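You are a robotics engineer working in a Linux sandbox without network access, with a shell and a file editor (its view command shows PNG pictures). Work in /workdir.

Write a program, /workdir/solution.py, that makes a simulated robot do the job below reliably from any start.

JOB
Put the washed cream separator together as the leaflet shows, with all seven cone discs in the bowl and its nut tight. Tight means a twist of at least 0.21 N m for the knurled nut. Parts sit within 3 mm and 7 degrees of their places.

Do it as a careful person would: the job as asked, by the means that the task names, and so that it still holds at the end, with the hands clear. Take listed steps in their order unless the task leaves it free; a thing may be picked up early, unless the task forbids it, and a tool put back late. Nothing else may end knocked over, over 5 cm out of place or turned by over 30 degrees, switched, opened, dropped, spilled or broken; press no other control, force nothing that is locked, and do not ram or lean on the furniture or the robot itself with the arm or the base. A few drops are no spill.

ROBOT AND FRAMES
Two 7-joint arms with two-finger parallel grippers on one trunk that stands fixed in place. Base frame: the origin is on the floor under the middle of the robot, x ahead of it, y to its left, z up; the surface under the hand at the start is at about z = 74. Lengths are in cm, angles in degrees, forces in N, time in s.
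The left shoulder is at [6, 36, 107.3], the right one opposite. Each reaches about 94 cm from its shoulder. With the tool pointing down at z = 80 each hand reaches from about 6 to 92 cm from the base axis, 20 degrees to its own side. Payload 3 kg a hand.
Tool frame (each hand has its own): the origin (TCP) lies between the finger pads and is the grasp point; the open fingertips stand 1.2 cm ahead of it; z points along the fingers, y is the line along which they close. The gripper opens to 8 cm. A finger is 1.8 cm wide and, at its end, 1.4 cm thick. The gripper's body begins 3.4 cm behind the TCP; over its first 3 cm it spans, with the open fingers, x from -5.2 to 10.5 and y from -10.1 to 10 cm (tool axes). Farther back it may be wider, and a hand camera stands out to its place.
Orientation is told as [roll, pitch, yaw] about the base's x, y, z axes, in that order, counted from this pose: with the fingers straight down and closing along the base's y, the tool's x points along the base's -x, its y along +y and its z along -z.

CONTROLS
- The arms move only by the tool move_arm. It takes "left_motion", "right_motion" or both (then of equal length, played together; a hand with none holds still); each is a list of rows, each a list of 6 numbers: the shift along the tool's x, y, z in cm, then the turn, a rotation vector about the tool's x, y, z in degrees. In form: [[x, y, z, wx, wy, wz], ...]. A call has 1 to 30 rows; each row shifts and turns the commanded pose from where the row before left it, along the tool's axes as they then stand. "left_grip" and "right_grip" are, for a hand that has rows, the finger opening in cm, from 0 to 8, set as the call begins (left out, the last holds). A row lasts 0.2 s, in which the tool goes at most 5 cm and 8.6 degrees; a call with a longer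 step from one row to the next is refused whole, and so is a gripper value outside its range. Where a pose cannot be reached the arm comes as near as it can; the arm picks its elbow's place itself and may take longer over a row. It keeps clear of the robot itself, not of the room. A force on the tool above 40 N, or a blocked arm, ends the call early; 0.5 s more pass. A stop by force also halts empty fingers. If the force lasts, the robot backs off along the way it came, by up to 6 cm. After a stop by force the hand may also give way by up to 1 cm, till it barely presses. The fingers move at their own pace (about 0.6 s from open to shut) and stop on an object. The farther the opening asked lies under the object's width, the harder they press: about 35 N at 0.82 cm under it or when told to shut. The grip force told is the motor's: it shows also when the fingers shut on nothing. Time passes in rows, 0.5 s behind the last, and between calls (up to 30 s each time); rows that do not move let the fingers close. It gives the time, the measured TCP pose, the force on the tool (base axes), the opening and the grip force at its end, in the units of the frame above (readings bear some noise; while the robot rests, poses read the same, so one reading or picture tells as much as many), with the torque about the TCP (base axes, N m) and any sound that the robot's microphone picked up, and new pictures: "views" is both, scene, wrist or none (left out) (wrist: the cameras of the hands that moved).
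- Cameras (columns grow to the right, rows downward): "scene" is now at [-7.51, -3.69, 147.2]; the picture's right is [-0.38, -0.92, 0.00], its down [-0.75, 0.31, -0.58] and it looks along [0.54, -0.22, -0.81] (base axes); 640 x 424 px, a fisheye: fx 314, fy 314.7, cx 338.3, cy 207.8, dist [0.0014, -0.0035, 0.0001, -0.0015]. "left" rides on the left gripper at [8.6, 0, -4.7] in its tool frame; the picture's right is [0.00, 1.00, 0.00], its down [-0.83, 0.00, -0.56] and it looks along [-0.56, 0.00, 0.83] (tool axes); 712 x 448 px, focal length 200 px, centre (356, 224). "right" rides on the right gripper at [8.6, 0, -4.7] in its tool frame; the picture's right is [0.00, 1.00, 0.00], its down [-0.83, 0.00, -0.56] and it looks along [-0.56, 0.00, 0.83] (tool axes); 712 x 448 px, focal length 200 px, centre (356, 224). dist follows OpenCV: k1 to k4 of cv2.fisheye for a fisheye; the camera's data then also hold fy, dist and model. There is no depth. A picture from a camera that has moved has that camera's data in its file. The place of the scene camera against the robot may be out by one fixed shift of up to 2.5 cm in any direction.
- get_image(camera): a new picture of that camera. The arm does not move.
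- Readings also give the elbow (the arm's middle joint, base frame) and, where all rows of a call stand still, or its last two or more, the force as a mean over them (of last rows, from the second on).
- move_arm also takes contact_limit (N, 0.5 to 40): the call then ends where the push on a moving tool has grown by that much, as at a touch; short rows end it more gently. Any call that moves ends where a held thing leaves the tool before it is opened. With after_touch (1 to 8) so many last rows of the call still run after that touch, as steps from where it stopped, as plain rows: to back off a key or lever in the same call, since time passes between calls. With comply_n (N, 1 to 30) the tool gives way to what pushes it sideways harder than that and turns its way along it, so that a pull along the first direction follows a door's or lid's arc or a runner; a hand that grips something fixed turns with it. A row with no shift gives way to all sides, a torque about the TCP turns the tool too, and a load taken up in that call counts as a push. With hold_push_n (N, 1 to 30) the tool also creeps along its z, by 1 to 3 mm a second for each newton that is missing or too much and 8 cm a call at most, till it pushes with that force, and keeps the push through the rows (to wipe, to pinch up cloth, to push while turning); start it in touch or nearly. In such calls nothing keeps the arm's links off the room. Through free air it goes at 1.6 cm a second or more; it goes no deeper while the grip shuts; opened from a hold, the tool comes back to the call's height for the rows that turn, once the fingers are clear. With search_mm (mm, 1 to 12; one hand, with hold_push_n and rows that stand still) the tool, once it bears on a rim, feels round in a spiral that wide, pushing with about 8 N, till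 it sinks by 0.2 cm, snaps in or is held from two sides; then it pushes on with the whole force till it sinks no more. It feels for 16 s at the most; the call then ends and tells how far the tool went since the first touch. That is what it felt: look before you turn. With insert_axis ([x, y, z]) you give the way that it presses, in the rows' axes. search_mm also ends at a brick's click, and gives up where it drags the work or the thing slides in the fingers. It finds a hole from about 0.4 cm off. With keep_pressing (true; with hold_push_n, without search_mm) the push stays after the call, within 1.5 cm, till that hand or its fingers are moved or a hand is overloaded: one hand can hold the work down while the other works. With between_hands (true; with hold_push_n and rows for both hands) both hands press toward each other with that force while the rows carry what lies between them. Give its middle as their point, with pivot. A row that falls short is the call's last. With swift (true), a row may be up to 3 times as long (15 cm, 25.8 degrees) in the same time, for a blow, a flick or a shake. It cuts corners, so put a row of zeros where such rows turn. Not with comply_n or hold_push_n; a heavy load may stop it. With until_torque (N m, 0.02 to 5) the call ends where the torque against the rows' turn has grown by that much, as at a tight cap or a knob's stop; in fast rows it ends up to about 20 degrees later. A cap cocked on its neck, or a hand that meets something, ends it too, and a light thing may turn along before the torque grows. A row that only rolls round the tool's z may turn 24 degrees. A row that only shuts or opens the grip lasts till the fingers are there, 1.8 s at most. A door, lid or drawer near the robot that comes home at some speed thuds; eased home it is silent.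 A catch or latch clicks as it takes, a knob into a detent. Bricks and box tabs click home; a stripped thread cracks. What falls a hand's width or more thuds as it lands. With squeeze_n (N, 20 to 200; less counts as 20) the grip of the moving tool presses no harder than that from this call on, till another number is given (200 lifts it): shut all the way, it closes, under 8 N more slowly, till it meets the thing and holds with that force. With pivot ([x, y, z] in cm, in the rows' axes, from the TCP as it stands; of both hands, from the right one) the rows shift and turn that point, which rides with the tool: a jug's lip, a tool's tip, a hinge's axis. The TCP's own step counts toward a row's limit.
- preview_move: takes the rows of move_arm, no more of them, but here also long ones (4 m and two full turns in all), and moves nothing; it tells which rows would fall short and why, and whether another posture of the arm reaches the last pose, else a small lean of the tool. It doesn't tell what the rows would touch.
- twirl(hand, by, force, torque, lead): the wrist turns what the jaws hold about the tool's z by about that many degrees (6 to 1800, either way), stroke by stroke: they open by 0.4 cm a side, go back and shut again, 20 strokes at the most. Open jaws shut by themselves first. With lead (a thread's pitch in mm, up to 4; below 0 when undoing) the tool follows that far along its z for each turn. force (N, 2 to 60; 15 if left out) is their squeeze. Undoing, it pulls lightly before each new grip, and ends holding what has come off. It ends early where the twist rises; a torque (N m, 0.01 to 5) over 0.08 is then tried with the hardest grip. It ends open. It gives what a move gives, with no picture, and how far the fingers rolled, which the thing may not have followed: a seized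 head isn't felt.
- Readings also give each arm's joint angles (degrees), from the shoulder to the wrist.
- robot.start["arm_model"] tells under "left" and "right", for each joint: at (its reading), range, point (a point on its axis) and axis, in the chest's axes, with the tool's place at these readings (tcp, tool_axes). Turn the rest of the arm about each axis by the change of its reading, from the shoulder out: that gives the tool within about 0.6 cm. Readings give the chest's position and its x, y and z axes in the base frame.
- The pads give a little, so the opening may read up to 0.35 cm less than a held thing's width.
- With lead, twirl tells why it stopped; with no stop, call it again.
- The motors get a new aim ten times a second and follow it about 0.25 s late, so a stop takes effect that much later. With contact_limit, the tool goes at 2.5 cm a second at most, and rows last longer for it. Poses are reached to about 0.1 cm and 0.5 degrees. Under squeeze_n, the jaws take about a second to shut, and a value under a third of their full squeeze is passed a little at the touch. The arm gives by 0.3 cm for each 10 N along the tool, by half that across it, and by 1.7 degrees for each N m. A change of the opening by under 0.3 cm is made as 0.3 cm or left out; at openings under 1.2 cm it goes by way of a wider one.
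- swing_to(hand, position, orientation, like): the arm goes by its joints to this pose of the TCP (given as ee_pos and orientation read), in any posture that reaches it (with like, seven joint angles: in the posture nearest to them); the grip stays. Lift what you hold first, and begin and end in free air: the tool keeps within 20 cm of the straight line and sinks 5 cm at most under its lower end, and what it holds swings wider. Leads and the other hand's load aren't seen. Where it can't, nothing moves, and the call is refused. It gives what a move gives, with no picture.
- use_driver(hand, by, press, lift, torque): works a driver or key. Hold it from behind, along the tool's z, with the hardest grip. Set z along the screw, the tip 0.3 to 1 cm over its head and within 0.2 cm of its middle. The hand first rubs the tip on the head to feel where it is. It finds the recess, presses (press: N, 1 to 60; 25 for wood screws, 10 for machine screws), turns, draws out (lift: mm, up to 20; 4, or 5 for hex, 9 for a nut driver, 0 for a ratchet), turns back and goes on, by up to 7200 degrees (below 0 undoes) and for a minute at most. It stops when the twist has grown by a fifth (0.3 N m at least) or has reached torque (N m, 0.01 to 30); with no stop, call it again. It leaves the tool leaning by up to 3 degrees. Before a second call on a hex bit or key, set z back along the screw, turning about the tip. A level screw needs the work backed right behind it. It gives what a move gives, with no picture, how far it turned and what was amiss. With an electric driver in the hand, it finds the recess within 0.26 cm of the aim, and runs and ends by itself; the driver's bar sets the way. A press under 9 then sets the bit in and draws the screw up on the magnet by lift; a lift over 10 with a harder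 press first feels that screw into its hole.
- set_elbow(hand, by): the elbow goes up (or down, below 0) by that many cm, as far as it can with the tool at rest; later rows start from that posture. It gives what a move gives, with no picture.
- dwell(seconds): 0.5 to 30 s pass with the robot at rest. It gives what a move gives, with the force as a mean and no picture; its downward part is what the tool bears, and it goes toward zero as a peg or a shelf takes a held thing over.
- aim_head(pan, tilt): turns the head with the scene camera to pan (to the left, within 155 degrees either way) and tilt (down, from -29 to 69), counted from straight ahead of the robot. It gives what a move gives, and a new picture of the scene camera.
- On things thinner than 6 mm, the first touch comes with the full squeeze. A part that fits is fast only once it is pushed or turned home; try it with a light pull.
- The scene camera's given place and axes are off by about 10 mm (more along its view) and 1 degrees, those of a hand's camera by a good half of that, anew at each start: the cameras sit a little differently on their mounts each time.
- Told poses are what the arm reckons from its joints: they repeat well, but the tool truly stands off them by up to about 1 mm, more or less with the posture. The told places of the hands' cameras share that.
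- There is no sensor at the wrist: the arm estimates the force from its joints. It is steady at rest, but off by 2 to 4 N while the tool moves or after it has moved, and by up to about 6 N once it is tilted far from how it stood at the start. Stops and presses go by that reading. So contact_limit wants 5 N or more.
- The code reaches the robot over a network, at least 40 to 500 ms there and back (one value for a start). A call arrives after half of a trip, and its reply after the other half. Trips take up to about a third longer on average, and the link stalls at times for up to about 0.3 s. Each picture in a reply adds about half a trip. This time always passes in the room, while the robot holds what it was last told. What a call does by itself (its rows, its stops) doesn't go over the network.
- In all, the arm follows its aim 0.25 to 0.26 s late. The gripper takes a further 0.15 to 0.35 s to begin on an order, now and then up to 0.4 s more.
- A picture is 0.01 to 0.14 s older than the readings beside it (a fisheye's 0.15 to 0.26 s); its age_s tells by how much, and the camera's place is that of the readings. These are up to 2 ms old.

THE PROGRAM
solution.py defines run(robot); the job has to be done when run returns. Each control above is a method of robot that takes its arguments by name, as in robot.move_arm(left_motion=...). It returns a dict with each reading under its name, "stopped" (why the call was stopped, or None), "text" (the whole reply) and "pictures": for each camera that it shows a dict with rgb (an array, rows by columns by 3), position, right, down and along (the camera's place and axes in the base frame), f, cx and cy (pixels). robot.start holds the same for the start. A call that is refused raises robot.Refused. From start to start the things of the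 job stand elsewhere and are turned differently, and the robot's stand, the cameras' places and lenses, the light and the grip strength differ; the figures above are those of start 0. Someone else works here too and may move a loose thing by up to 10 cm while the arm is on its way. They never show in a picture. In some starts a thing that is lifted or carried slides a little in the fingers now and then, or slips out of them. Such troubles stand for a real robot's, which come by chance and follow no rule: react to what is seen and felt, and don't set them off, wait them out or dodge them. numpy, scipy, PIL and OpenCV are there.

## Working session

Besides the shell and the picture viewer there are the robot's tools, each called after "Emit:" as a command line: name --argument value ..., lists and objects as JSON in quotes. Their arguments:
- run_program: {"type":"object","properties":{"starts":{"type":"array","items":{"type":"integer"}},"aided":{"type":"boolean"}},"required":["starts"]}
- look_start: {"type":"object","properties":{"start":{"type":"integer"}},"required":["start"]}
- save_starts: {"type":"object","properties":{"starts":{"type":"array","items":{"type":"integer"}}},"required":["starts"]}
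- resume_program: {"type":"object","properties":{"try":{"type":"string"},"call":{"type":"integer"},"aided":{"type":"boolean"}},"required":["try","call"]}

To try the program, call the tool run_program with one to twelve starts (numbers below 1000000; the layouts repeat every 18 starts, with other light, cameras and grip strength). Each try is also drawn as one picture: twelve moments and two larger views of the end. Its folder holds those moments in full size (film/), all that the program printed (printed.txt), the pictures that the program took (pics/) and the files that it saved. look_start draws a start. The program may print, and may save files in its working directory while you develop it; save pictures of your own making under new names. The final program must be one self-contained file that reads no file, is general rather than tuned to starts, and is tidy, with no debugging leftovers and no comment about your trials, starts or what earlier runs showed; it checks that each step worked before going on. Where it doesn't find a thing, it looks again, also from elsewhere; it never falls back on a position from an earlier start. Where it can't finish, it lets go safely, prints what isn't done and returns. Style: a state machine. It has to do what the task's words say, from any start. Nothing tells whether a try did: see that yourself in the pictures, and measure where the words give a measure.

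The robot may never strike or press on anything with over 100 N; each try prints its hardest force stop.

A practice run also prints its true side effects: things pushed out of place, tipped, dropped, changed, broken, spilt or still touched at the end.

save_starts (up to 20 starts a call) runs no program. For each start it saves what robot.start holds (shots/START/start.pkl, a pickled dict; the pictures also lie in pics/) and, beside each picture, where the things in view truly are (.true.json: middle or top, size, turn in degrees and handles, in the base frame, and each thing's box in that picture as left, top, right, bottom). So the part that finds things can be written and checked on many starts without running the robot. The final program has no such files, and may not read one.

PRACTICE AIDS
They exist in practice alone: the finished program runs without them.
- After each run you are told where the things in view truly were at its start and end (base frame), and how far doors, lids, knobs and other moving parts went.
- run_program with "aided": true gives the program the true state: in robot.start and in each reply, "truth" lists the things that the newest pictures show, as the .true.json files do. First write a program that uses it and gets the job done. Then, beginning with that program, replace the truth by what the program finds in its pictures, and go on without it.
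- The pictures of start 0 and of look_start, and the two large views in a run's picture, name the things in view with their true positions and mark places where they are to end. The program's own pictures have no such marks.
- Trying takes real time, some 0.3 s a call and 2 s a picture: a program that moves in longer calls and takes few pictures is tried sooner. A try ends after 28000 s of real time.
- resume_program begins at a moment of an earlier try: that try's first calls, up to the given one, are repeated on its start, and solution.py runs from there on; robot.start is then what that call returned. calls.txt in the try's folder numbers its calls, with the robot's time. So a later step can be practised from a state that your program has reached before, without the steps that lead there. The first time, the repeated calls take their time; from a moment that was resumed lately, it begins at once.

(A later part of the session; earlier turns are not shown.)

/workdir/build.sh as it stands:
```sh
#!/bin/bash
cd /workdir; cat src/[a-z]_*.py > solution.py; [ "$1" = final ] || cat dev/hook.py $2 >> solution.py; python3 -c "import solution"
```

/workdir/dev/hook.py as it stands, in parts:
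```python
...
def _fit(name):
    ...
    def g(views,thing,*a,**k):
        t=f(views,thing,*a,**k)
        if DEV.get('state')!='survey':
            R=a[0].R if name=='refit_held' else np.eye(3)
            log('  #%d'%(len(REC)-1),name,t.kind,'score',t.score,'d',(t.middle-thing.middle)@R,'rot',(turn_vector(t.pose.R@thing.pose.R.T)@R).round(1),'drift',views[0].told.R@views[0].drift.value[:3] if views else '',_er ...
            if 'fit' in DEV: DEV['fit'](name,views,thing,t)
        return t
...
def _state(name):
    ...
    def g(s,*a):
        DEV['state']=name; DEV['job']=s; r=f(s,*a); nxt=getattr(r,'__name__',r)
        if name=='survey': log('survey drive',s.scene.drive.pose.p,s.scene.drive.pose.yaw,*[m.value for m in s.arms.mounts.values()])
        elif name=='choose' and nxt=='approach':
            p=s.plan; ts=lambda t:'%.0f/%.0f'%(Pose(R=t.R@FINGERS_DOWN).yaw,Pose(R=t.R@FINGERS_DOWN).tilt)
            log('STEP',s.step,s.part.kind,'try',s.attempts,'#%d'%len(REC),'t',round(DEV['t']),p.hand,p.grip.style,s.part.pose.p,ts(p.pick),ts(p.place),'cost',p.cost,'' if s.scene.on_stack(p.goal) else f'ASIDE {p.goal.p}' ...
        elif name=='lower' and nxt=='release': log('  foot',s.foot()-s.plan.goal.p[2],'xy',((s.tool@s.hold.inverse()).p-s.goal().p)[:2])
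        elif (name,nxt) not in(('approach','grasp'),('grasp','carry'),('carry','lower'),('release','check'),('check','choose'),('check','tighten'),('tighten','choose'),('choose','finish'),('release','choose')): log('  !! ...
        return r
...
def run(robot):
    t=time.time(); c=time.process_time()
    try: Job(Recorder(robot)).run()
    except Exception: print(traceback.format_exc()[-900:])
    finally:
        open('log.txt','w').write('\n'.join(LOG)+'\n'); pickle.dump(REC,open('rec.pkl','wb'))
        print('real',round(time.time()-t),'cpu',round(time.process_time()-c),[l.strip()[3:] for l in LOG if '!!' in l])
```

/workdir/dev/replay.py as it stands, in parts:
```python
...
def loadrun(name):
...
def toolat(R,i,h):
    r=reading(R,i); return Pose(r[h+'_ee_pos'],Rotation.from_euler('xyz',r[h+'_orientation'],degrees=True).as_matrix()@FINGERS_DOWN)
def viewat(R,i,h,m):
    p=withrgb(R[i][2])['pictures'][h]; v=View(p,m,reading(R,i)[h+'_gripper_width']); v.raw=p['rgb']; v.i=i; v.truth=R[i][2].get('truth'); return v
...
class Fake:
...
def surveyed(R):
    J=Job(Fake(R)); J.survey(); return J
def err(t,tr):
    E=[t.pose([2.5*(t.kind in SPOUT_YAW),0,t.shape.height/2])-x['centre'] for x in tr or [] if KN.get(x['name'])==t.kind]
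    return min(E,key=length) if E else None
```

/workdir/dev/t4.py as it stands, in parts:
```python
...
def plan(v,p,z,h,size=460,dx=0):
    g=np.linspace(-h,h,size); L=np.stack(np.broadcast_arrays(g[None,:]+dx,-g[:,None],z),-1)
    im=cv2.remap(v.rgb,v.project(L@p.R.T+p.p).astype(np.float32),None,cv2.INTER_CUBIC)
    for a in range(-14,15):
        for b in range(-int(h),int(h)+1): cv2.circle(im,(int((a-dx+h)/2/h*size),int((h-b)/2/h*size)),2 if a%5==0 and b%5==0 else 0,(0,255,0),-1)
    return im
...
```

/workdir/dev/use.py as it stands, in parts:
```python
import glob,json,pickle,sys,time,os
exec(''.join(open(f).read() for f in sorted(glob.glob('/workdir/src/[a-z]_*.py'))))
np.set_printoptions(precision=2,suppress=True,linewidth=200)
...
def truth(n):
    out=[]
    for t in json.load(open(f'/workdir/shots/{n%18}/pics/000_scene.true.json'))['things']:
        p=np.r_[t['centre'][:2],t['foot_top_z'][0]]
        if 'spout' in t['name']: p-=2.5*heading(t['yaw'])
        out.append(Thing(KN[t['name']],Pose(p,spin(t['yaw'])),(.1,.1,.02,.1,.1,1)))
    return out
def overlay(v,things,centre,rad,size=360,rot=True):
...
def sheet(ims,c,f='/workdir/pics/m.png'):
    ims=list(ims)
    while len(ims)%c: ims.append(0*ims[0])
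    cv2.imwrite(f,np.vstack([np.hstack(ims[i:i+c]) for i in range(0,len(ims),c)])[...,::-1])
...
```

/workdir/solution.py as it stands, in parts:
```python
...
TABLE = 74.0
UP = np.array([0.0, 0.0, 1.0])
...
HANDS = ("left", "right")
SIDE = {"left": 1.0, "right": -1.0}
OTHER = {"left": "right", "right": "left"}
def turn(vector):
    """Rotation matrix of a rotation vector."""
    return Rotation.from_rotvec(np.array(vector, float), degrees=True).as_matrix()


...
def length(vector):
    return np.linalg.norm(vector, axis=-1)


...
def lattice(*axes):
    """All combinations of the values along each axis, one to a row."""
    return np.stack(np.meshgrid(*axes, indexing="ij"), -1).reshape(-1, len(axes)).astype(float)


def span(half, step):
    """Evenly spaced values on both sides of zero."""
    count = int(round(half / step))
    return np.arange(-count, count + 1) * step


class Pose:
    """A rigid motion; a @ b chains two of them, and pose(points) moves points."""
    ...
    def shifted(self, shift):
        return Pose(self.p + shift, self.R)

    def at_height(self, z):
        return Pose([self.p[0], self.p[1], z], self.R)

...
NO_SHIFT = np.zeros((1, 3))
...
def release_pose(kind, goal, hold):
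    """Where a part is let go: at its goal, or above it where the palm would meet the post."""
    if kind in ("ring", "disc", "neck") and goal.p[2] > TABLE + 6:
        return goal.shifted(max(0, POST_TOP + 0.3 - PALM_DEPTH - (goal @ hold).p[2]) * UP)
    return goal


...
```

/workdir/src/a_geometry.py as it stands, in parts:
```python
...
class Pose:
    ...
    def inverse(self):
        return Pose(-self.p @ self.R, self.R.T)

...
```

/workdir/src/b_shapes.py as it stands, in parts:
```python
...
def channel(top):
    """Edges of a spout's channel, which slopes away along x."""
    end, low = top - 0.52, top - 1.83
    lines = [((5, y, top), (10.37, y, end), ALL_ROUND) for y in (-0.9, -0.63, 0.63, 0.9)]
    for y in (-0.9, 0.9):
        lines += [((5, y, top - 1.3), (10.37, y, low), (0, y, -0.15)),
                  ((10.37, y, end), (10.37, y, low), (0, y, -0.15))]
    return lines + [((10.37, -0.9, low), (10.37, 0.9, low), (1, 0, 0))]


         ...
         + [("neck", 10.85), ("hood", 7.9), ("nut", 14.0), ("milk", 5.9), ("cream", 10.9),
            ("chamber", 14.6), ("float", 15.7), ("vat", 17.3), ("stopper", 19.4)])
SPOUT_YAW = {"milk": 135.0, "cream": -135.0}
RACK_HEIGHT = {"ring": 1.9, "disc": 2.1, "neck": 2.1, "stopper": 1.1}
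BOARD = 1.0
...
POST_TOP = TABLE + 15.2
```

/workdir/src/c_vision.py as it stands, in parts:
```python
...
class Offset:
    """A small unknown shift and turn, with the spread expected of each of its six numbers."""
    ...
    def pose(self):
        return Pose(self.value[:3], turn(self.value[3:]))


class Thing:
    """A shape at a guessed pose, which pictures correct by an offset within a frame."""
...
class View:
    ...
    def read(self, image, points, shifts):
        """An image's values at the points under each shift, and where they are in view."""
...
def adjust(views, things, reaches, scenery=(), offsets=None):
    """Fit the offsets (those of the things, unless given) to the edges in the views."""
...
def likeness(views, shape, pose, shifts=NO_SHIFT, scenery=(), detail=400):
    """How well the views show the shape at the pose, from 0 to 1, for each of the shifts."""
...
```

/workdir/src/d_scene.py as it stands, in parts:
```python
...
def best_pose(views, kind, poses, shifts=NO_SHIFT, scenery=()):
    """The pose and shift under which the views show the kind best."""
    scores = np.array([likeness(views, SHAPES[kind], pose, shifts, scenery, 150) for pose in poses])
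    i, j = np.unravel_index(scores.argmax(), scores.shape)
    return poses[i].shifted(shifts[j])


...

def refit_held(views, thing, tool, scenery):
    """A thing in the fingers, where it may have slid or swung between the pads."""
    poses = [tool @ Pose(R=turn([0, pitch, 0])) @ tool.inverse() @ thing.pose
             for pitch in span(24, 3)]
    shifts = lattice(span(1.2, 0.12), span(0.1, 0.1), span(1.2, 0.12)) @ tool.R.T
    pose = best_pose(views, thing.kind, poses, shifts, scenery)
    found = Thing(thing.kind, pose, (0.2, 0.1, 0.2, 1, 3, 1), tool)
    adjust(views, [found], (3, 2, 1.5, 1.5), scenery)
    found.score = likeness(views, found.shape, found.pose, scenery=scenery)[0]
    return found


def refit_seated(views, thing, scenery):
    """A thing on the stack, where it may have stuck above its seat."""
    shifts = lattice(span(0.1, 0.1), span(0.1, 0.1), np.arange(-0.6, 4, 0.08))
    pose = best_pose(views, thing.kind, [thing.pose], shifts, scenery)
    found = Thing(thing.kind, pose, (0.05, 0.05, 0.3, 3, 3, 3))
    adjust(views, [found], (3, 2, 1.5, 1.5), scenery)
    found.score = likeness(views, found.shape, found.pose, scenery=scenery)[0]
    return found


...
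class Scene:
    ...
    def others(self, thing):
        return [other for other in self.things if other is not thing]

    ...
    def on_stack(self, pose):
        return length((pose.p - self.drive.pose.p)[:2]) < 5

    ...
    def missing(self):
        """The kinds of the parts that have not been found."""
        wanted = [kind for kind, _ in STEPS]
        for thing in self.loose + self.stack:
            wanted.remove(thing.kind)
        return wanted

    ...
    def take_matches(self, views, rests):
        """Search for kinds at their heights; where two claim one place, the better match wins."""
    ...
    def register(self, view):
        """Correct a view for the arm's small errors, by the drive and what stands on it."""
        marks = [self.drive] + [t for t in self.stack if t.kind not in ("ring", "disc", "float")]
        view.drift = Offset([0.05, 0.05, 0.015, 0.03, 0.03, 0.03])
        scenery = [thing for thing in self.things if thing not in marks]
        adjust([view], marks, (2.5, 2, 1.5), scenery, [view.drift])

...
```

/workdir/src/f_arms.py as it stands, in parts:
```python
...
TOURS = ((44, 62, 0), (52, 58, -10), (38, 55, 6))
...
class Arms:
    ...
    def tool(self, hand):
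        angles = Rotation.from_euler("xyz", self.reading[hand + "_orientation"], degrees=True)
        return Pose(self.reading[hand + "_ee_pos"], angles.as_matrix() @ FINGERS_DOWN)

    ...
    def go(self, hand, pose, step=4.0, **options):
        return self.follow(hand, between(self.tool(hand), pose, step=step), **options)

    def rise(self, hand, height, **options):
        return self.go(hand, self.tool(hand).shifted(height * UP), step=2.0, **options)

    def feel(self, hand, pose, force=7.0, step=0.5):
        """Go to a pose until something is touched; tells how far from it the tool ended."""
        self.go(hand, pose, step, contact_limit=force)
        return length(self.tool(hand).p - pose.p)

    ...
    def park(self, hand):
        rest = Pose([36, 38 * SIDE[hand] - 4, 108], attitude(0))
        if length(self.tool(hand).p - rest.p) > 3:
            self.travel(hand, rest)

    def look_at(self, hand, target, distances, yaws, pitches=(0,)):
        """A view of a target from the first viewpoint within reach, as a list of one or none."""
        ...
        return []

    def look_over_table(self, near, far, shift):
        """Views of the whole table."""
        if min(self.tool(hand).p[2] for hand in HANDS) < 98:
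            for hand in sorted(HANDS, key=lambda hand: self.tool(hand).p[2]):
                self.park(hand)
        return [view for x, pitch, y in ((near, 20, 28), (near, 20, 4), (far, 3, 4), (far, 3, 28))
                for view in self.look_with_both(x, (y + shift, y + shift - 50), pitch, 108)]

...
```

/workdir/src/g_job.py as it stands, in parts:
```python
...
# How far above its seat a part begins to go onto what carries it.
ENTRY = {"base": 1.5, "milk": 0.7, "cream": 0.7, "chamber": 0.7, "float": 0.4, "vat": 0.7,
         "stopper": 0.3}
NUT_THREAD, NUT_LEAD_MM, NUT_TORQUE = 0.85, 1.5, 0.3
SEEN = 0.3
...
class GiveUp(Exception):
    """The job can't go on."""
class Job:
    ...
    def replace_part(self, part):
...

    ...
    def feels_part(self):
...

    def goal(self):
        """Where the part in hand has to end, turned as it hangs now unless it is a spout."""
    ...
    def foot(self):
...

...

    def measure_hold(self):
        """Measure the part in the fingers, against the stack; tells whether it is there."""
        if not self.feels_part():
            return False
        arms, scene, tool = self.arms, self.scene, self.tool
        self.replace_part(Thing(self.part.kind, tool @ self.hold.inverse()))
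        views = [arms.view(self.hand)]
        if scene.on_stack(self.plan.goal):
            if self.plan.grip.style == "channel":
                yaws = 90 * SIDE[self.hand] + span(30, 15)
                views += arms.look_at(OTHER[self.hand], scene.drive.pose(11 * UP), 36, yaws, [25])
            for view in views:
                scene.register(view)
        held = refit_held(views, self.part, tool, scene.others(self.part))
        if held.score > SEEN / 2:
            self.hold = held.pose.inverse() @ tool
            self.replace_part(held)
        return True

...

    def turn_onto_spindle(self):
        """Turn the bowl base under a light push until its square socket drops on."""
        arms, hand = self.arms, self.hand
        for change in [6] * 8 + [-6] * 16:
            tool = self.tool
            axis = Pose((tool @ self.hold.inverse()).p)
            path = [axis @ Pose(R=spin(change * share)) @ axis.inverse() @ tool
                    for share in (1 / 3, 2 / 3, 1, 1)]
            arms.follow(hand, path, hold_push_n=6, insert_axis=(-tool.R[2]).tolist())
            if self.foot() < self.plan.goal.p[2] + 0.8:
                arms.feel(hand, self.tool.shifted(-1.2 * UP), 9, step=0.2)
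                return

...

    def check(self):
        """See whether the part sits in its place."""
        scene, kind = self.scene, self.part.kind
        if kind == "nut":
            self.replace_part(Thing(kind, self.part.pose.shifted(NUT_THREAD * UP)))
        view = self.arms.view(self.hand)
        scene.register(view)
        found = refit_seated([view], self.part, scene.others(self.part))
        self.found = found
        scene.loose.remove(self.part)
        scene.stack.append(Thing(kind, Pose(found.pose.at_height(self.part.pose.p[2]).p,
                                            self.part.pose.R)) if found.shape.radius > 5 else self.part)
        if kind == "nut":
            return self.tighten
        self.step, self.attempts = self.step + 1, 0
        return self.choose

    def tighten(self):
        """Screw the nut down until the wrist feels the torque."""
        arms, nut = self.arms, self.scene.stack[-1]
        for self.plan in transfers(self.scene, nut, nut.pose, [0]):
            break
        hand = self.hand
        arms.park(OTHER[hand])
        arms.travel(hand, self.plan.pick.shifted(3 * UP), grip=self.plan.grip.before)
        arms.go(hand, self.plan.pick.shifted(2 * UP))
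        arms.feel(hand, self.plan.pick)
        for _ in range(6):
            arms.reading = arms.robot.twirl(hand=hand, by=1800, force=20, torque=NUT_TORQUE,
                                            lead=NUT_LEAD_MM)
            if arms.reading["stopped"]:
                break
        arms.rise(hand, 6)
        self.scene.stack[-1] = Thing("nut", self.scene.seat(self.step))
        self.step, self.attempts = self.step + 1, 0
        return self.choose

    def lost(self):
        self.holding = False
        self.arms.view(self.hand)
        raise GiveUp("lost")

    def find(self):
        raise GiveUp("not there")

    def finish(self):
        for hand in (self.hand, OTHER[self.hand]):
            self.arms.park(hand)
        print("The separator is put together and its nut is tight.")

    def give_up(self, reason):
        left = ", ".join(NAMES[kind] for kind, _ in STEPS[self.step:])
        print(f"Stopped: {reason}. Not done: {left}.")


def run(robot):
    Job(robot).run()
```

```bash
cd /workdir && cat > /tmp/a.py <<'EOF'
exec(open('/workdir/dev/replay.py').read())
ims=[]
for n,mv,ig,iv in ((0,[-0.42,0.15,0.5,-0.63,-0.11,0.25],226,228),(7,[-0.35,-0.39,-0.46,0.47,0.12,-0.15],221,223)):
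    R=loadrun(f'016_start{n}'); m=Offset([1]*6); m.value=np.array(mv)
    t0=next(t for t in truth(n) if t.kind=='milk'); hold=t0.pose.inverse()@toolat(R,ig,'right'); tool=toolat(R,iv,'right')
    v=viewat(R,iv,'right',m); t=Thing('milk',tool@hold.inverse(),(0.2, 0.1, 0.2, 1, 3, 1),tool); print(err(t,v.truth),likeness([v],t.shape,t.pose))
    ims.append(overlay(v,[t],tool.p,7,370))
    adjust([v],[t],(4,3,2,1.5)); print(err(t,v.truth),t.offset.value,likeness([v],t.shape,t.pose))
    ims.append(overlay(v,[t],tool.p,7,370))
sheet(ims,4)
EOF
OMP_NUM_THREADS=1 python3 /tmp/a.py || rm pics/m.png
```

```text
[-0.03 -0.03  0.04] [0.36]
[0.07 0.01 0.01] [-0.05  0.06  0.05 -0.15 -0.24 -0.42] [0.43]
[-0.03  0.11 -0.02] [0.34]
[ 0.11 -0.01  0.01] [-0.17  0.04 -0.01  0.03 -0.33  0.34] [0.47]
```

View /workdir/pics/m.png

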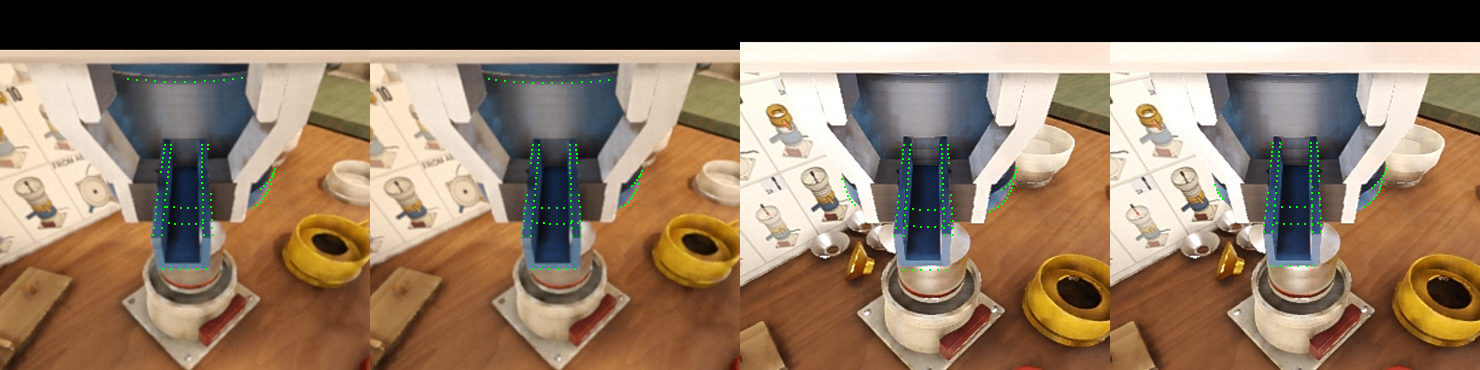

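```bash
cd /workdir && python3 - <<'EOF'
def sub(p,*pairs):
    p='/workdir/src/'+p; s=open(p).read()
    for a,b in pairs:
        assert a in s,(p,a); s=s.replace(a,b)
    open(p,'w').write(s)
def cut(p,a,b,new):
    p='/workdir/src/'+p; s=open(p).read(); i=s.index(a); j=s.index(b,i) if b else len(s); open(p,'w').write(s[:i]+new+s[j:])
open('/workdir/dev/ed.py','w').write('''def sub(p,*pairs):
    p='/workdir/src/'+p; s=open(p).read()
    for a,b in pairs:
        assert a in s,(p,a); s=s.replace(a,b)
    open(p,'w').write(s)
def cut(p,a,b,new):
    p='/workdir/src/'+p; s=open(p).read(); i=s.index(a); j=s.index(b,i) if b else len(s); open(p,'w').write(s[:i]+new+s[j:])
''')
sub('b_shapes.py',('("stopper", 19.4)','("stopper", 18.2)'),
 ('''    return lines + [((10.37, -0.9, low), (10.37, 0.9, low), (1, 0, 0))]''','''    return lines + [((10.37, -0.9, low), (10.37, 0.9, low), (1, 0, 0)),
                    ((10.37, -0.6, low + 0.3), (10.37, 0.6, low + 0.3), (1, 0, 0))]'''))
cut('d_scene.py','def refit_held','def refit_seated','''def refit_held(views, thing, tool, scenery):
    """A thing in the fingers, where it may have slid or swung between the pads."""
    swung = [tool @ Pose(R=turn([0, pitch, 0])) @ tool.inverse() @ thing.pose
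             for pitch in span(24, 3)]
    down = lattice([0], [0], np.arange(-1.6, -0.2, 0.08))
    anywhere = lattice(span(1.2, 0.12), span(0.1, 0.1), span(1.2, 0.12)) @ tool.R.T
    guesses = [thing.pose] + [best_pose(views, thing.kind, poses, shifts, scenery)
                              for poses, shifts in (([thing.pose], down), (swung, NO_SHIFT),
                                                    (swung, anywhere))]
    best = None
    for pose in guesses:
        found = Thing(thing.kind, pose, (0.1, 0.1, 0.04, 1, 2, 1), tool)
        adjust(views, [found], (4, 3, 2, 1.5), scenery)
        found.score = likeness(views, found.shape, found.pose, scenery=scenery)[0]
        if not best or found.score > best.score + 0.05:
            best = found
    return best


''')
sub('g_job.py',('''ENTRY = {"base": 1.5, "milk": 0.7, "cream": 0.7, "chamber": 0.7, "float": 0.4, "vat": 0.7,
         "stopper": 0.3}''','''ENTRY = {"base": 1.5, "milk": 0.7, "cream": 0.7, "chamber": 0.7, "float": 0.4, "vat": 0.7,
         "stopper": 1.55}'''))
cut('g_job.py','    def measure_hold','    def turn_onto_spindle','''    def measure_hold(self, second_look=False):
        """Measure the part in the fingers, against the stack; tells whether it is there."""
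        if not self.feels_part():
            return False
        arms, scene, tool = self.arms, self.scene, self.tool
        self.replace_part(Thing(self.part.kind, tool @ self.hold.inverse()))
        views = [arms.view(self.hand)]
        if second_look:
            yaws = 75 * SIDE[self.hand] + span(30, 15)
            views += arms.look_at(OTHER[self.hand], self.part.middle, [46], yaws, [25])
        if scene.on_stack(self.plan.goal):
            for view in views:
                scene.register(view)
        held = refit_held(views, self.part, tool, scene.others(self.part))
        if held.score > SEEN / 2:
            self.hold = held.pose.inverse() @ tool
            self.replace_part(held)
        return True

    def lower(self):
        """Lower the part into its place, by touch; measure again where it won't go in."""
        arms, hand, kind = self.arms, self.hand, self.part.kind
        if not self.scene.on_stack(self.plan.goal):
            arms.feel(hand, self.goal().shifted(-0.4 * UP) @ self.hold, step=0.3)
            return self.release
        for attempt in range(4):
            done = self.set_on() if kind in ENTRY else self.thread_on()
            if done and self.feels_part():
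                return self.release
            arms.rise(hand, 1.5)
            if not self.measure_hold(second_look=attempt > 0):
                return self.lost
        raise GiveUp("it would not go on")

    def thread_on(self):
        """Lower a part of the bowl over the post, as far as the hand can follow it."""
        arms, hand, kind = self.arms, self.hand, self.part.kind
        arms.go(hand, self.goal().at_height(POST_TOP + 0.6) @ self.hold, step=1)
        seat = self.goal().shifted(NUT_THREAD * (kind == "nut") * UP)
        end = release_pose(kind, seat.shifted(-0.5 * UP), self.hold)
        arms.feel(hand, end @ self.hold, step=0.2 if kind == "nut" else 0.5)
        return self.foot() < max(seat.p[2], end.p[2]) + (0.2 if kind == "nut" else 0.3)

    def set_on(self):
        """Lower a part to just over its seat, measure it once more and press it home."""
        arms, hand = self.arms, self.hand
        entry = self.plan.goal.p[2] + ENTRY[self.part.kind]
        if self.foot() > entry + 2.5:
            arms.go(hand, self.goal().at_height(self.foot()) @ self.hold, step=1)
            arms.feel(hand, self.goal().at_height(entry + 1.2) @ self.hold)
            if not self.measure_hold():
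                return False
        arms.feel(hand, self.goal().at_height(entry + 0.4) @ self.hold)
        arms.feel(hand, self.goal().shifted(-0.4 * UP) @ self.hold, 6, step=0.2)
        if self.part.kind == "stopper":
            return self.foot() < entry - 0.15 and self.push_stopper()
        if not self.is_home() and self.part.kind == "base":
            self.turn_onto_spindle()
        elif not self.is_home():
            arms.feel(hand, self.goal().shifted(-0.4 * UP) @ self.hold, 10, step=0.2)
        return self.is_home()

    def is_home(self):
        return self.foot() < self.plan.goal.p[2] + 0.3

    def push_stopper(self):
        """The stopper is a push fit."""
        self.arms.feel(self.hand, self.goal().shifted(-1.3 * UP) @ self.hold, 32, step=0.12)
        return (self.measure_hold() and self.part.pose.tilt < 6
                and length((self.part.pose.p - self.goal().p)[:2]) < 0.5)

''')
cut('g_job.py','    def check(self)','    def tighten','''    def check(self):
        """See whether the part sits in its place; look again from elsewhere if in doubt."""
        arms, scene, kind = self.arms, self.scene, self.part.kind
        if kind == "nut":
            self.replace_part(Thing(kind, self.part.pose.shifted(NUT_THREAD * UP)))
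        seat, views = self.part.pose, [arms.view(self.hand)]
        for yaw in (None, 20, -100):
            if yaw is not None:
                yaws = yaw * SIDE[self.hand] + span(30, 15)
                views += arms.look_at(self.hand, self.part.middle, [19, 23], yaws)
            scene.register(views[-1])
            found = refit_seated(views, self.part, scene.others(self.part))
            if found.score > SEEN and abs(found.pose.p[2] - seat.p[2]) < 0.3 and found.pose.tilt < 4:
                break
        else:
            if found.score > SEEN:
                self.replace_part(found)
                return self.choose
            return self.find
        scene.loose.remove(self.part)
        if found.shape.radius > 5:
            seat = Pose(found.pose.at_height(seat.p[2]).p, seat.R)
        scene.stack.append(Thing(kind, seat))
        if kind == "nut":
            return self.tighten
        self.step, self.attempts = self.step + 1, 0
        return self.choose

''')
cut('g_job.py','    def lost(self)','    def finish','''    def lost(self):
        self.holding = False
        self.replace_part(Thing(self.part.kind, Pose(self.tool.at_height(TABLE).p)))
        self.arms.rise(self.hand, 4, grip=8)
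        return self.find

    def find(self):
        arms, scene, hand, kind = self.arms, self.scene, self.hand, self.part.kind
        spot = self.part.pose.at_height(TABLE).p
        views = [arms.view(hand)]
        for yaw in (30, -60):
            views += arms.look_at(hand, spot, [30, 36], yaw * SIDE[hand] + span(30, 15))
        scene.loose.remove(self.part)
        rests = [(kind, height) for height in {0, BOARD, RACK_HEIGHT.get(kind, 0)}]
        scene.take_matches(views, rests)
        if scene.missing():
            views += arms.look_over_table(*TOURS[0])
            scene.take_matches(views, rests)
        if scene.missing():
            raise GiveUp("not there")
        return self.choose

''')
sub('d_scene.py',('''    shifts = lattice(span(0.1, 0.1), span(0.1, 0.1), np.arange(-0.6, 4, 0.08))
    pose = best_pose(views, thing.kind, [thing.pose], shifts, scenery)
    found = Thing(thing.kind, pose, (0.05, 0.05, 0.3, 3, 3, 3))''','''    shifts = lattice([0], [0], np.arange(-0.6, 4, 0.08))
    pose = best_pose(views, thing.kind, [thing.pose], shifts, scenery)
    found = Thing(thing.kind, pose, (0.03, 0.03, 0.3, 3, 3, 3))'''))
sub('f_arms.py',('''        if min(self.tool(hand).p[2] for hand in HANDS) < 98:
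            for hand in sorted(HANDS, key=lambda hand: self.tool(hand).p[2]):
                self.park(hand)
''','''        if self.scene.drive:
            for hand in sorted(HANDS, key=lambda hand: -self.tool(hand).p[0]):
                self.park(hand)
'''))
EOF
sed -i "s/if name=='survey': log(/if name=='survey' and nxt=='choose': log(/" dev/hook.py
python3 - <<'EOF'
s=open('/workdir/dev/hook.py').read()
s=s.replace("'t',round(DEV['t']),","'t',round(DEV['t']),'real',round(time.time()-DEV['t0']),").replace("t=time.time(); c=time.process_time()","t=DEV['t0']=time.time(); c=time.process_time()")
s=s.replace(",'drift',views[0].told.R@views[0].drift.value[:3] if views else ''","")
open('/workdir/dev/hook.py','w').write(s)
EOF
./build.sh; python3 -m pyflakes solution.py 2>&1 | head
```

```text
python3.13: No module named pyflakes
```

```bash
cd /workdir && cat > dev/rerun.py <<'EOF'
# replay a recorded run through the present code, as far as the calls match (skips unmatched previews)
exec(open('/workdir/dev/replay.py').read()); exec(open('/workdir/dev/hook.py').read())
R=loadrun(sys.argv[1]); os.makedirs('/tmp/rr',exist_ok=True); os.chdir('/tmp/rr')
class Loose(Fake):
    def __getattr__(s,name):
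        while name!='preview_move' and s.i+1<len(s.R) and s.R[s.i+1][0]=='preview_move': s.i+=1
        return Fake.__getattr__(s,name)
run(Loose(R))
EOF
OMP_NUM_THREADS=1 python3 dev/rerun.py 016_start0 | tail -4; grep -E "held|seated" /tmp/rr/log.txt | cut -c1-130 | awk 'NR<7 || NR>18'
```

```text
  File "<string>", line 31, in f
End: (328, 'get_image')

real 63 cpu 63 []
  #40 refit_held base score 0.46 d [ 0.1  -0.    0.02] rot [ 0.1  1.  -0. ] err [-0.04 -0.06  0.04] truetilt 0
  #66 refit_seated base score 0.62 d [-0.05  0.    0.11] rot [-0.  -0.5 -0. ] err [-0.04 -0.02  0.09] truetilt 0
  #75 refit_held ring score 0.57 d [-0.04  0.04 -0.01] rot [ 0.1  0.2 -0. ] err [-0.03 -0.05 -0.06] truetilt 0
  #80 refit_seated ring score 0.76 d [0.   0.01 0.06] rot [-0.2 -0.1  0. ] err [ 0.01 -0.02  0.09] truetilt 0
  #88 refit_held disc score 0.61 d [ 0.02  0.02 -0.03] rot [-0.1 -0.4 -0. ] err [ 0.02 -0.08 -0.02] truetilt 0
  #93 refit_seated disc score 0.65 d [-0.01 -0.02  0.06] rot [-0.  0. -0.] err [-0.   -0.04  0.05] truetilt 0
  #181 refit_held neck score 0.54 d [ 0.03 -0.02 -0.01] rot [-0.4  0.4  0. ] err [ 0.02 -0.05 -0.02] truetilt 0
  #186 refit_seated neck score 0.52 d [-0.01 -0.01 -0.05] rot [-0.1 -0.6  0. ] err [ 0.   -0.03 -0.01] truetilt 0
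  #194 refit_held hood score 0.57 d [ 0.04 -0.1   0.04] rot [ 0.2 -0.2 -0. ] err [-0.06 -0.04  0.06] truetilt 0
  #199 refit_seated hood score 0.54 d [ 0.   -0.01  0.06] rot [ 0.  -0.1 -0. ] err [ 0.01 -0.04  0.09] truetilt 0
  #207 refit_held nut score 0.49 d [-0.04 -0.04 -0.02] rot [0.1 1.4 0. ] 
  #212 refit_seated nut score 0.57 d [-0.01 -0.    0.02] rot [-0.  -0.5 -0. ] 
  #228 refit_held milk score 0.39 d [ 0.09 -0.02 -0.12] rot [-0.3 -0.9  0.3] err [-0.03 -0.    0.15] truetilt 0
  #231 refit_held milk score 0.43 d [-0.22  0.02  0.09] rot [ 0.1 -0.2  0.2] err [ 0.18 -0.2   0.  ] truetilt 6
  #236 refit_held milk score 0.42 d [-0.04 -0.04 -0.11] rot [ 0.3 -0.6  0.5] err [ 0.22 -0.2  -0.03] truetilt 6
  #242 refit_seated milk score 0.61 d [ 0.05 -0.04  0.03] rot [0.1 0.4 0.3] err [-0.02 -0.01  0.07] truetilt 0
  #250 refit_held cream score 0.54 d [0.02 0.   0.03] rot [-0.   0.1 -0. ] err [ 0.04  0.08 -0.04] truetilt 1
  #253 refit_held cream score 0.47 d [-0.04 -0.01 -0.02] rot [-0.1  0.4 -0.3] err [ 0.01  0.06 -0.06] truetilt 0
  #258 refit_seated cream score 0.64 d [ 0.02 -0.   -0.03] rot [-0.3 -0.   0.3] err [ 0.    0.06 -0.04] truetilt 0
  #266 refit_held chamber score 0.61 d [-0.07  0.    0.17] rot [ 0.  -0.2  0.4] err [ 0.03  0.13 -0.12] truetilt 0
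  #271 refit_seated chamber score 0.62 d [ 0.06 -0.06 -0.01] rot [ 0.1 -0.1  0. ] err [ 0.02  0.06 -0.01] truetilt 0
  #279 refit_held float score 0.60 d [0.02 0.03 0.01] rot [-0.1 -0.2 -0. ] err [-0.01  0.03 -0.01] truetilt 0
  #282 refit_held float score 0.60 d [ 0.02  0.02 -0.03] rot [-0.1  0.  -0. ] err [0.07 0.01 0.01] truetilt 1
  #287 refit_seated float score 0.70 d [0.03 0.02 0.1 ] rot [-1.1  2.3  0. ] err [-0.05 -0.01  0.08] truetilt 0
  #295 refit_held vat score 0.51 d [0.01 0.06 0.2 ] rot [-0.1 -0.1  0.1] err [ 0.12  0.02 -0.07] truetilt 0
  #300 refit_seated vat score 0.55 d [ 0.02  0.03 -0.02] rot [0.  0.1 0. ] err [ 0.04 -0.   -0.04] truetilt 0
  #309 refit_held stopper score 0.59 d [-0.09  0.14 -0.  ] rot [-0.3 -1.4  0. ] 
  #312 refit_held stopper score 0.52 d [-0.04  0.01 -0.02] rot [-0.1 -0.5  0. ] 
```

Emit:
run_program --starts '[1,2,3,4,5,6,8,9,10,11,12,13]' --aided true

```text
start 1: the program ran to its end; ended at 877 s after 309 calls; force stops 0; side effects: none; picture: runs/018_start1/film.png
truly, at the start (base frame, cm): bowl base middle [45.5, -3.4, 78.6], turned 160.0 degrees; rubber ring middle [67.6, 22.8, 76.1], turned -99.0 degrees; cone disc middle [52.8, 32.0, 77.0], turned -89.0 degrees; cone disc middle [52.9, 24.8, 77.0], turned -89.0 degrees; cone disc middle [53.0, 17.6, 77.0], turned -89.0 degrees; cone disc middle [53.1, 10.4, 77.0], turned -89.0 degrees; cone disc middle [45.2, 31.9, 77.0], turned -89.0 degrees; cone disc middle [45.3, 24.7, 77.0], turned -89.0 degrees; cone disc middle [45.4, 17.5, 77.0], turned -89.0 degrees; necked disc middle [45.5, 10.3, 77.4], turned -89.0 degrees; bowl hood middle [63.7, 40.6, 77.0], turned -91.0 degrees; milk spout middle [62.7, -20.6, 76.8], turned -139.0 degrees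; cream spout middle [48.4, -20.9, 76.2], turned -123.0 degrees; float chamber middle [57.7, -37.7, 75.7], turned 90.0 degrees; float middle [69.7, -2.1, 74.8], turned 68.0 degrees; milk vat middle [74.0, -42.3, 77.1], turned -112.0 degrees
truly, at the end (base frame, cm): milk spout middle [54.3, -0.2, 82.7], turned 132.0 degrees; cream spout middle [54.2, -3.6, 87.1], turned -137.0 degrees; float chamber middle [56.0, -1.9, 90.3], turned -175.0 degrees; milk vat middle [56.1, -1.9, 94.4], turned -73.0 degrees; vat stopper middle [56.1, -1.9, 96.0], turned -128.0 degrees; draining board middle [49.2, 21.2, 76.2], turned -89.0 degrees
The separator is put together and its nut is tight.
real 2690 cpu 128 []

start 2: the simulator could not run this start; take another

start 3: the simulator could not run this start; take another

start 4: the program did not end by itself; ended at 55 s after 30 calls; force stops 0; side effects: none; picture: runs/018_start4/film.png
truly, at the start (base frame, cm): bowl base middle [89.2, 16.4, 78.6], turned 88.0 degrees; rubber ring middle [78.7, 11.3, 76.1], turned -93.0 degrees; cone disc middle [63.3, 27.2, 77.0], turned -86.0 degrees; cone disc middle [63.8, 20.0, 77.0], turned -86.0 degrees; cone disc middle [64.3, 12.8, 77.0], turned -86.0 degrees; cone disc middle [64.8, 5.7, 77.0], turned -86.0 degrees; cone disc middle [55.7, 26.7, 77.0], turned -86.0 degrees; cone disc middle [56.2, 19.5, 77.0], turned -86.0 degrees; cone disc middle [56.7, 12.3, 77.0], turned -86.0 degrees; necked disc middle [57.2, 5.2, 77.4], turned -86.0 degrees; bowl hood middle [81.7, 30.7, 77.0], turned 152.0 degrees; milk spout middle [75.4, -25.4, 76.8], turned -92.0 degrees; cream spout middle [59.9, -33.1, 76.2], turned -71.0 degrees; float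 chamber middle [62.2, -60.7, 75.7], turned -135.0 degrees; float middle [78.0, -12.8, 74.8], turned 82.0 degrees; milk vat middle [83.7, -48.0, 77.1], turned 178.0 degrees
truly, at the end (base frame, cm): bowl base middle [89.2, 16.4, 78.6], turned 88.0 degrees; rubber ring middle [78.7, 11.3, 76.1], turned -93.0 degrees; cone disc middle [63.3, 27.2, 77.0], turned -86.0 degrees; cone disc middle [63.8, 20.0, 77.0], turned -86.0 degrees; cone disc middle [64.3, 12.8, 77.0], turned -86.0 degrees; cone disc middle [64.8, 5.7, 77.0], turned -86.0 degrees; cone disc middle [55.7, 26.7, 77.0], turned -86.0 degrees; cone disc middle [56.2, 19.5, 77.0], turned -86.0 degrees; cone disc middle [56.7, 12.3, 77.0], turned -86.0 degrees; necked disc middle [57.2, 5.2, 77.4], turned -86.0 degrees; bowl hood middle [81.7, 30.7, 77.0], turned 152.0 degrees; milk spout middle [75.4, -25.4, 76.8], turned -92.0 degrees; cream spout middle [59.9, -33.1, 76.2], turned -71.0 degrees; float chamber middle [62.2, -60.7, 75.7], turned -135.0 degrees; float middle [78.0, -12.8, 74.8], turned 82.0 degrees; milk vat middle [83.7, -48.0, 77.1], turned 178.0 degrees

start 5: the simulator could not run this start; take another

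start 6: the program did not end by itself; ended at 49 s after 30 calls; force stops 0; side effects: none; picture: runs/018_start6/film.png
truly, at the start (base frame, cm): bowl base middle [87.8, 4.2, 78.6], turned -47.0 degrees; rubber ring middle [81.1, 28.7, 76.1], turned -91.0 degrees; cone disc middle [66.3, 37.5, 77.0], turned -80.0 degrees; cone disc middle [67.5, 30.5, 77.0], turned -80.0 degrees; cone disc middle [68.8, 23.4, 77.0], turned -80.0 degrees; cone disc middle [70.1, 16.3, 77.0], turned -80.0 degrees; cone disc middle [58.8, 36.2, 77.0], turned -80.0 degrees; cone disc middle [60.1, 29.1, 77.0], turned -80.0 degrees; cone disc middle [61.3, 22.0, 77.0], turned -80.0 degrees; necked disc middle [62.6, 14.9, 77.4], turned -80.0 degrees; bowl hood middle [90.9, 52.9, 77.0], turned 61.0 degrees; milk spout middle [77.8, -13.6, 76.8], turned -142.0 degrees; cream spout middle [59.4, -4.0, 76.2], turned 91.0 degrees; float chamber middle [64.6, -41.0, 75.7], turned -178.0 degrees; float middle [59.5, -22.2, 74.8], turned -152.0 degrees; milk vat middle [84.2, -36.0, 77.1], turned 100.0 degrees
truly, at the end (base frame, cm): bowl base middle [87.8, 4.2, 78.6], turned -47.0 degrees; rubber ring middle [81.1, 28.7, 76.1], turned -91.0 degrees; cone disc middle [66.3, 37.5, 77.0], turned -80.0 degrees; cone disc middle [67.5, 30.5, 77.0], turned -80.0 degrees; cone disc middle [68.8, 23.4, 77.0], turned -80.0 degrees; cone disc middle [70.1, 16.3, 77.0], turned -80.0 degrees; cone disc middle [58.8, 36.2, 77.0], turned -80.0 degrees; cone disc middle [60.1, 29.1, 77.0], turned -80.0 degrees; cone disc middle [61.3, 22.0, 77.0], turned -80.0 degrees; necked disc middle [62.6, 14.9, 77.4], turned -80.0 degrees; bowl hood middle [90.9, 52.9, 77.0], turned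 61.0 degrees; milk spout middle [77.8, -13.6, 76.8], turned -142.0 degrees; cream spout middle [59.4, -4.0, 76.2], turned 91.0 degrees; float chamber middle [64.6, -41.0, 75.7], turned -178.0 degrees; float middle [59.5, -22.2, 74.8], turned -152.0 degrees; milk vat middle [84.2, -36.0, 77.1], turned 100.0 degrees

start 8: the program ran to its end; ended at 1021 s after 348 calls; force stops 0; side effects: separator tap is still touched; picture: runs/018_start8/film.png
truly, at the start (base frame, cm): bowl base middle [89.7, 26.2, 78.6], turned 70.0 degrees; rubber ring middle [77.3, 22.7, 76.1], turned -106.0 degrees; cone disc middle [62.3, 36.6, 77.0], turned -92.0 degrees; cone disc middle [62.1, 29.4, 77.0], turned -92.0 degrees; cone disc middle [61.8, 22.2, 77.0], turned -92.0 degrees; cone disc middle [61.6, 15.0, 77.0], turned -92.0 degrees; cone disc middle [54.8, 36.9, 77.0], turned -92.0 degrees; cone disc middle [54.5, 29.7, 77.0], turned -92.0 degrees; cone disc middle [54.2, 22.5, 77.0], turned -92.0 degrees; necked disc middle [54.0, 15.3, 77.4], turned -92.0 degrees; bowl hood middle [87.5, 1.6, 77.0], turned -84.0 degrees; milk spout middle [75.9, -16.6, 76.8], turned 95.0 degrees; cream spout middle [58.4, -16.5, 76.2], turned -76.0 degrees; float chamber middle [61.1, -38.5, 75.7], turned -9.0 degrees; float middle [61.0, -2.4, 74.8], turned -133.0 degrees; milk vat middle [93.9, -36.2, 77.1], turned 162.0 degrees
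truly, at the end (base frame, cm): milk spout middle [69.3, -0.2, 82.7], turned 135.0 degrees; cream spout middle [69.4, -3.7, 87.1], turned -135.0 degrees; float chamber middle [71.2, -2.0, 90.3], turned -61.0 degrees; milk vat middle [71.2, -2.0, 94.4], turned 127.0 degrees; vat stopper middle [71.2, -2.0, 98.9], turned -128.0 degrees; small draining board middle [76.8, 21.8, 75.3], turned -106.0 degrees; separator leaflet middle [105.9, 6.4, 87.3], turned -89.0 degrees; draining board middle [58.2, 26.0, 76.2], turned -92.0 degrees
]=name; DEV['job']=s; r=f(s,*a); nxt=getattr(r,'__name__',r)
                                       ~^^^^^^
  File "solution.py", line 1386, in lower
    if not self.measure_hold(second_look=attempt > 0):
           ~~~~~~~~~~~~~~~~~^^^^^^^^^^^^^^^^^^^^^^^^^
  File "solution.py", line 1365, in measure_hold
    views += arms.look_at(OTHER[self.hand], self.part.middle, [46], yaws, [25])
             ~~~~~~~~~~~~^^^^^^^^^^^^^^^^^^^^^^^^^^^^^^^^^^^^^^^^^^^^^^^^^^^^^^
  File "solution.py", line 1152, in look_at
    if self.reaches(hand, self.route(hand, self.tool(hand), pose)):
                          ~~~~~~~~~~^^^^^^^^^^^^^^^^^^^^^^^^^^^^^
  File "solution.py", line 1126, in route
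    return (between(start, above[0], step=2.5) + between(*above, yaw_change, step)
                           ^^^^^
UnboundLocalError: cannot access local variable 'above' where it is not associated with a value

real 2806 cpu 137 []

start 9: the simulator could not run this start; take another

start 10: the program did not end by itself; ended at 85 s after 30 calls; force stops 0; side effects: none; picture: runs/018_start10/film.png
truly, at the start (base frame, cm): bowl base middle [66.6, -8.2, 78.6], turned -89.0 degrees; rubber ring middle [62.3, 18.6, 76.1], turned -95.0 degrees; cone disc middle [46.1, 29.2, 77.0], turned -90.0 degrees; cone disc middle [46.1, 22.0, 77.0], turned -90.0 degrees; cone disc middle [46.0, 14.8, 77.0], turned -90.0 degrees; cone disc middle [46.0, 7.6, 77.0], turned -90.0 degrees; cone disc middle [38.5, 29.3, 77.0], turned -90.0 degrees; cone disc middle [38.5, 22.1, 77.0], turned -90.0 degrees; cone disc middle [38.4, 14.9, 77.0], turned -90.0 degrees; necked disc middle [38.4, 7.7, 77.4], turned -90.0 degrees; bowl hood middle [50.5, 38.7, 77.0], turned 66.0 degrees; milk spout middle [66.1, -27.3, 76.8], turned -70.0 degrees; cream spout middle [45.3, -28.2, 76.2], turned -116.0 degrees; float chamber middle [34.7, -45.5, 75.7], turned -4.0 degrees; float middle [38.5, -11.1, 74.8], turned 87.0 degrees; milk vat middle [52.9, -49.1, 77.1], turned 152.0 degrees
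truly, at the end (base frame, cm): bowl base middle [66.6, -8.2, 78.6], turned -89.0 degrees; rubber ring middle [62.3, 18.6, 76.1], turned -95.0 degrees; cone disc middle [46.1, 29.2, 77.0], turned -90.0 degrees; cone disc middle [46.1, 22.0, 77.0], turned -90.0 degrees; cone disc middle [46.0, 14.8, 77.0], turned -90.0 degrees; cone disc middle [46.0, 7.6, 77.0], turned -90.0 degrees; cone disc middle [38.5, 29.3, 77.0], turned -90.0 degrees; cone disc middle [38.5, 22.1, 77.0], turned -90.0 degrees; cone disc middle [38.4, 14.9, 77.0], turned -90.0 degrees; necked disc middle [38.4, 7.7, 77.4], turned -90.0 degrees; bowl hood middle [50.5, 38.7, 77.0], turned 66.0 degrees; milk spout middle [66.1, -27.3, 76.8], turned -70.0 degrees; cream spout middle [45.3, -28.2, 76.2], turned -116.0 degrees; float chamber middle [34.7, -45.5, 75.7], turned -4.0 degrees; float middle [38.5, -11.1, 74.8], turned 87.0 degrees; milk vat middle [52.9, -49.1, 77.1], turned 152.0 degrees

start 11: the program ran to its end; ended at 1042 s after 342 calls; force stops 0; side effects: none; picture: runs/018_start11/film.png
truly, at the start (base frame, cm): bowl base middle [74.5, 10.5, 78.7], turned -148.0 degrees; rubber ring middle [74.7, 23.8, 76.1], turned -95.0 degrees; cone disc middle [61.7, 41.9, 77.0], turned -98.0 degrees; cone disc middle [60.7, 34.7, 77.0], turned -98.0 degrees; cone disc middle [59.8, 27.6, 77.0], turned -98.0 degrees; cone disc middle [58.8, 20.5, 77.0], turned -98.0 degrees; cone disc middle [54.2, 42.9, 77.0], turned -98.0 degrees; cone disc middle [53.2, 35.8, 77.0], turned -98.0 degrees; cone disc middle [52.2, 28.6, 77.0], turned -98.0 degrees; necked disc middle [51.2, 21.5, 77.4], turned -98.0 degrees; bowl hood middle [82.5, 41.9, 77.0], turned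 151.0 degrees; milk spout middle [83.4, -5.0, 76.8], turned 85.0 degrees; cream spout middle [62.7, -19.2, 76.2], turned -144.0 degrees; float chamber middle [52.7, -44.0, 75.7], turned 124.0 degrees; float middle [53.8, 1.8, 74.8], turned 15.0 degrees; milk vat middle [74.7, -45.2, 77.1], turned -168.0 degrees
truly, at the end (base frame, cm): milk spout middle [64.3, 4.8, 82.7], turned 135.0 degrees; cream spout middle [64.3, 1.4, 87.1], turned -134.0 degrees; float chamber middle [66.1, 3.3, 90.3], turned 111.0 degrees; milk vat middle [66.0, 3.2, 94.4], turned -116.0 degrees; vat stopper middle [66.2, 3.1, 96.1], turned -116.0 degrees; draining board middle [56.5, 31.7, 76.2], turned -98.0 degrees
The separator is put together and its nut is tight.
real 2859 cpu 130 ['carry -> lost #191 w 1.60', 'lost -> find #192 w 8.00', 'find -> choose #199 w 8.00']

start 12: the simulator could not run this start; take another

start 13: the program ran to its end; ended at 839 s after 307 calls; force stops 0; side effects: none; picture: runs/018_start13/film.png
truly, at the start (base frame, cm): bowl base middle [69.0, -6.3, 78.6], turned -28.0 degrees; rubber ring middle [59.2, 6.0, 76.1], turned -91.0 degrees; cone disc middle [49.3, 19.4, 77.0], turned -89.0 degrees; cone disc middle [49.5, 12.2, 77.0], turned -89.0 degrees; cone disc middle [49.6, 5.0, 77.0], turned -89.0 degrees; cone disc middle [49.8, -2.2, 77.0], turned -89.0 degrees; cone disc middle [41.7, 19.2, 77.0], turned -89.0 degrees; cone disc middle [41.9, 12.0, 77.0], turned -89.0 degrees; cone disc middle [42.0, 4.8, 77.0], turned -89.0 degrees; necked disc middle [42.2, -2.4, 77.4], turned -89.0 degrees; bowl hood middle [68.2, 19.9, 77.0], turned -77.0 degrees; milk spout middle [58.4, -26.4, 76.8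], turned 81.0 degrees; cream spout middle [39.1, -44.9, 76.2], turned -178.0 degrees; float chamber middle [42.4, -59.7, 75.7], turned 118.0 degrees; float middle [41.3, -28.0, 74.8], turned -143.0 degrees; milk vat middle [61.6, -63.5, 77.1], turned -179.0 degrees
truly, at the end (base frame, cm): bowl base middle [51.0, -17.0, 84.6], turned -1.0 degrees; bowl hood middle [51.0, -17.1, 84.9], turned -117.0 degrees; milk spout middle [49.3, -15.1, 82.7], turned 135.0 degrees; cream spout middle [49.3, -18.9, 87.1], turned -135.0 degrees; float chamber middle [51.1, -17.1, 90.3], turned 142.0 degrees; float middle [51.0, -17.2, 90.5], turned -43.0 degrees; milk vat middle [51.1, -17.0, 94.4], turned -152.0 degrees; vat stopper middle [51.2, -16.9, 96.0], turned -112.0 degrees; knurled nut middle [51.0, -17.0, 88.6], turned -110.0 degrees; draining board middle [45.8, 8.5, 76.2], turned -89.0 degrees
The separator is put together and its nut is tight.
real 2651 cpu 130 []
```

```bash
cd /workdir; ls runs | grep 018 | tr '\n' ' '; ls runs/018_start4; cat runs/018_start4/printed.txt; cat /sys/fs/cgroup/memory.events /sys/fs/cgroup/memory.peak /sys/fs/cgroup/memory.max 2>/dev/null; dmesg 2>/dev/null | tail -5 | cut -c1-200; free -m; cat > /tmp/a.py <<'EOF'
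exec(open('/workdir/dev/replay.py').read())
import resource
print(resource.getrusage(0).ru_maxrss/1e3)
t=time.time(); J=surveyed(loadrun('018_start1')); print(resource.getrusage(0).ru_maxrss/1e3,time.time()-t,J.scene.drive.pose.p,*[m.value for m in J.arms.mounts.values()],np.array([t.score for t in J.scene.loose]))
EOF
OMP_NUM_THREADS=1 python3 /tmp/a.py
```

```text
018_start1 018_start10 018_start11 018_start12 018_start13 018_start2 018_start3 018_start4 018_start5 018_start6 018_start8 018_start9 calls.txt
film
film.png
pics
printed.txt
solution.py
               total        used        free      shared  buff/cache   available
Mem:            3984         285        3791          13          63        3699
Swap:              0           0           0
86.316
635.624 23.61337924003601 [56.02 -2.02 73.99] [ 0.02 -0.37  0.18  0.36  0.06  0.03] [ 0.57 -0.34 -0.84  0.02 -0.32  0.48] [0.74 0.69 0.67 0.65 0.64 0.62 0.65 0.69 0.63 0.52 0.75 0.72 0.67 0.68 0.64 0.59 0.68 0.74]
```

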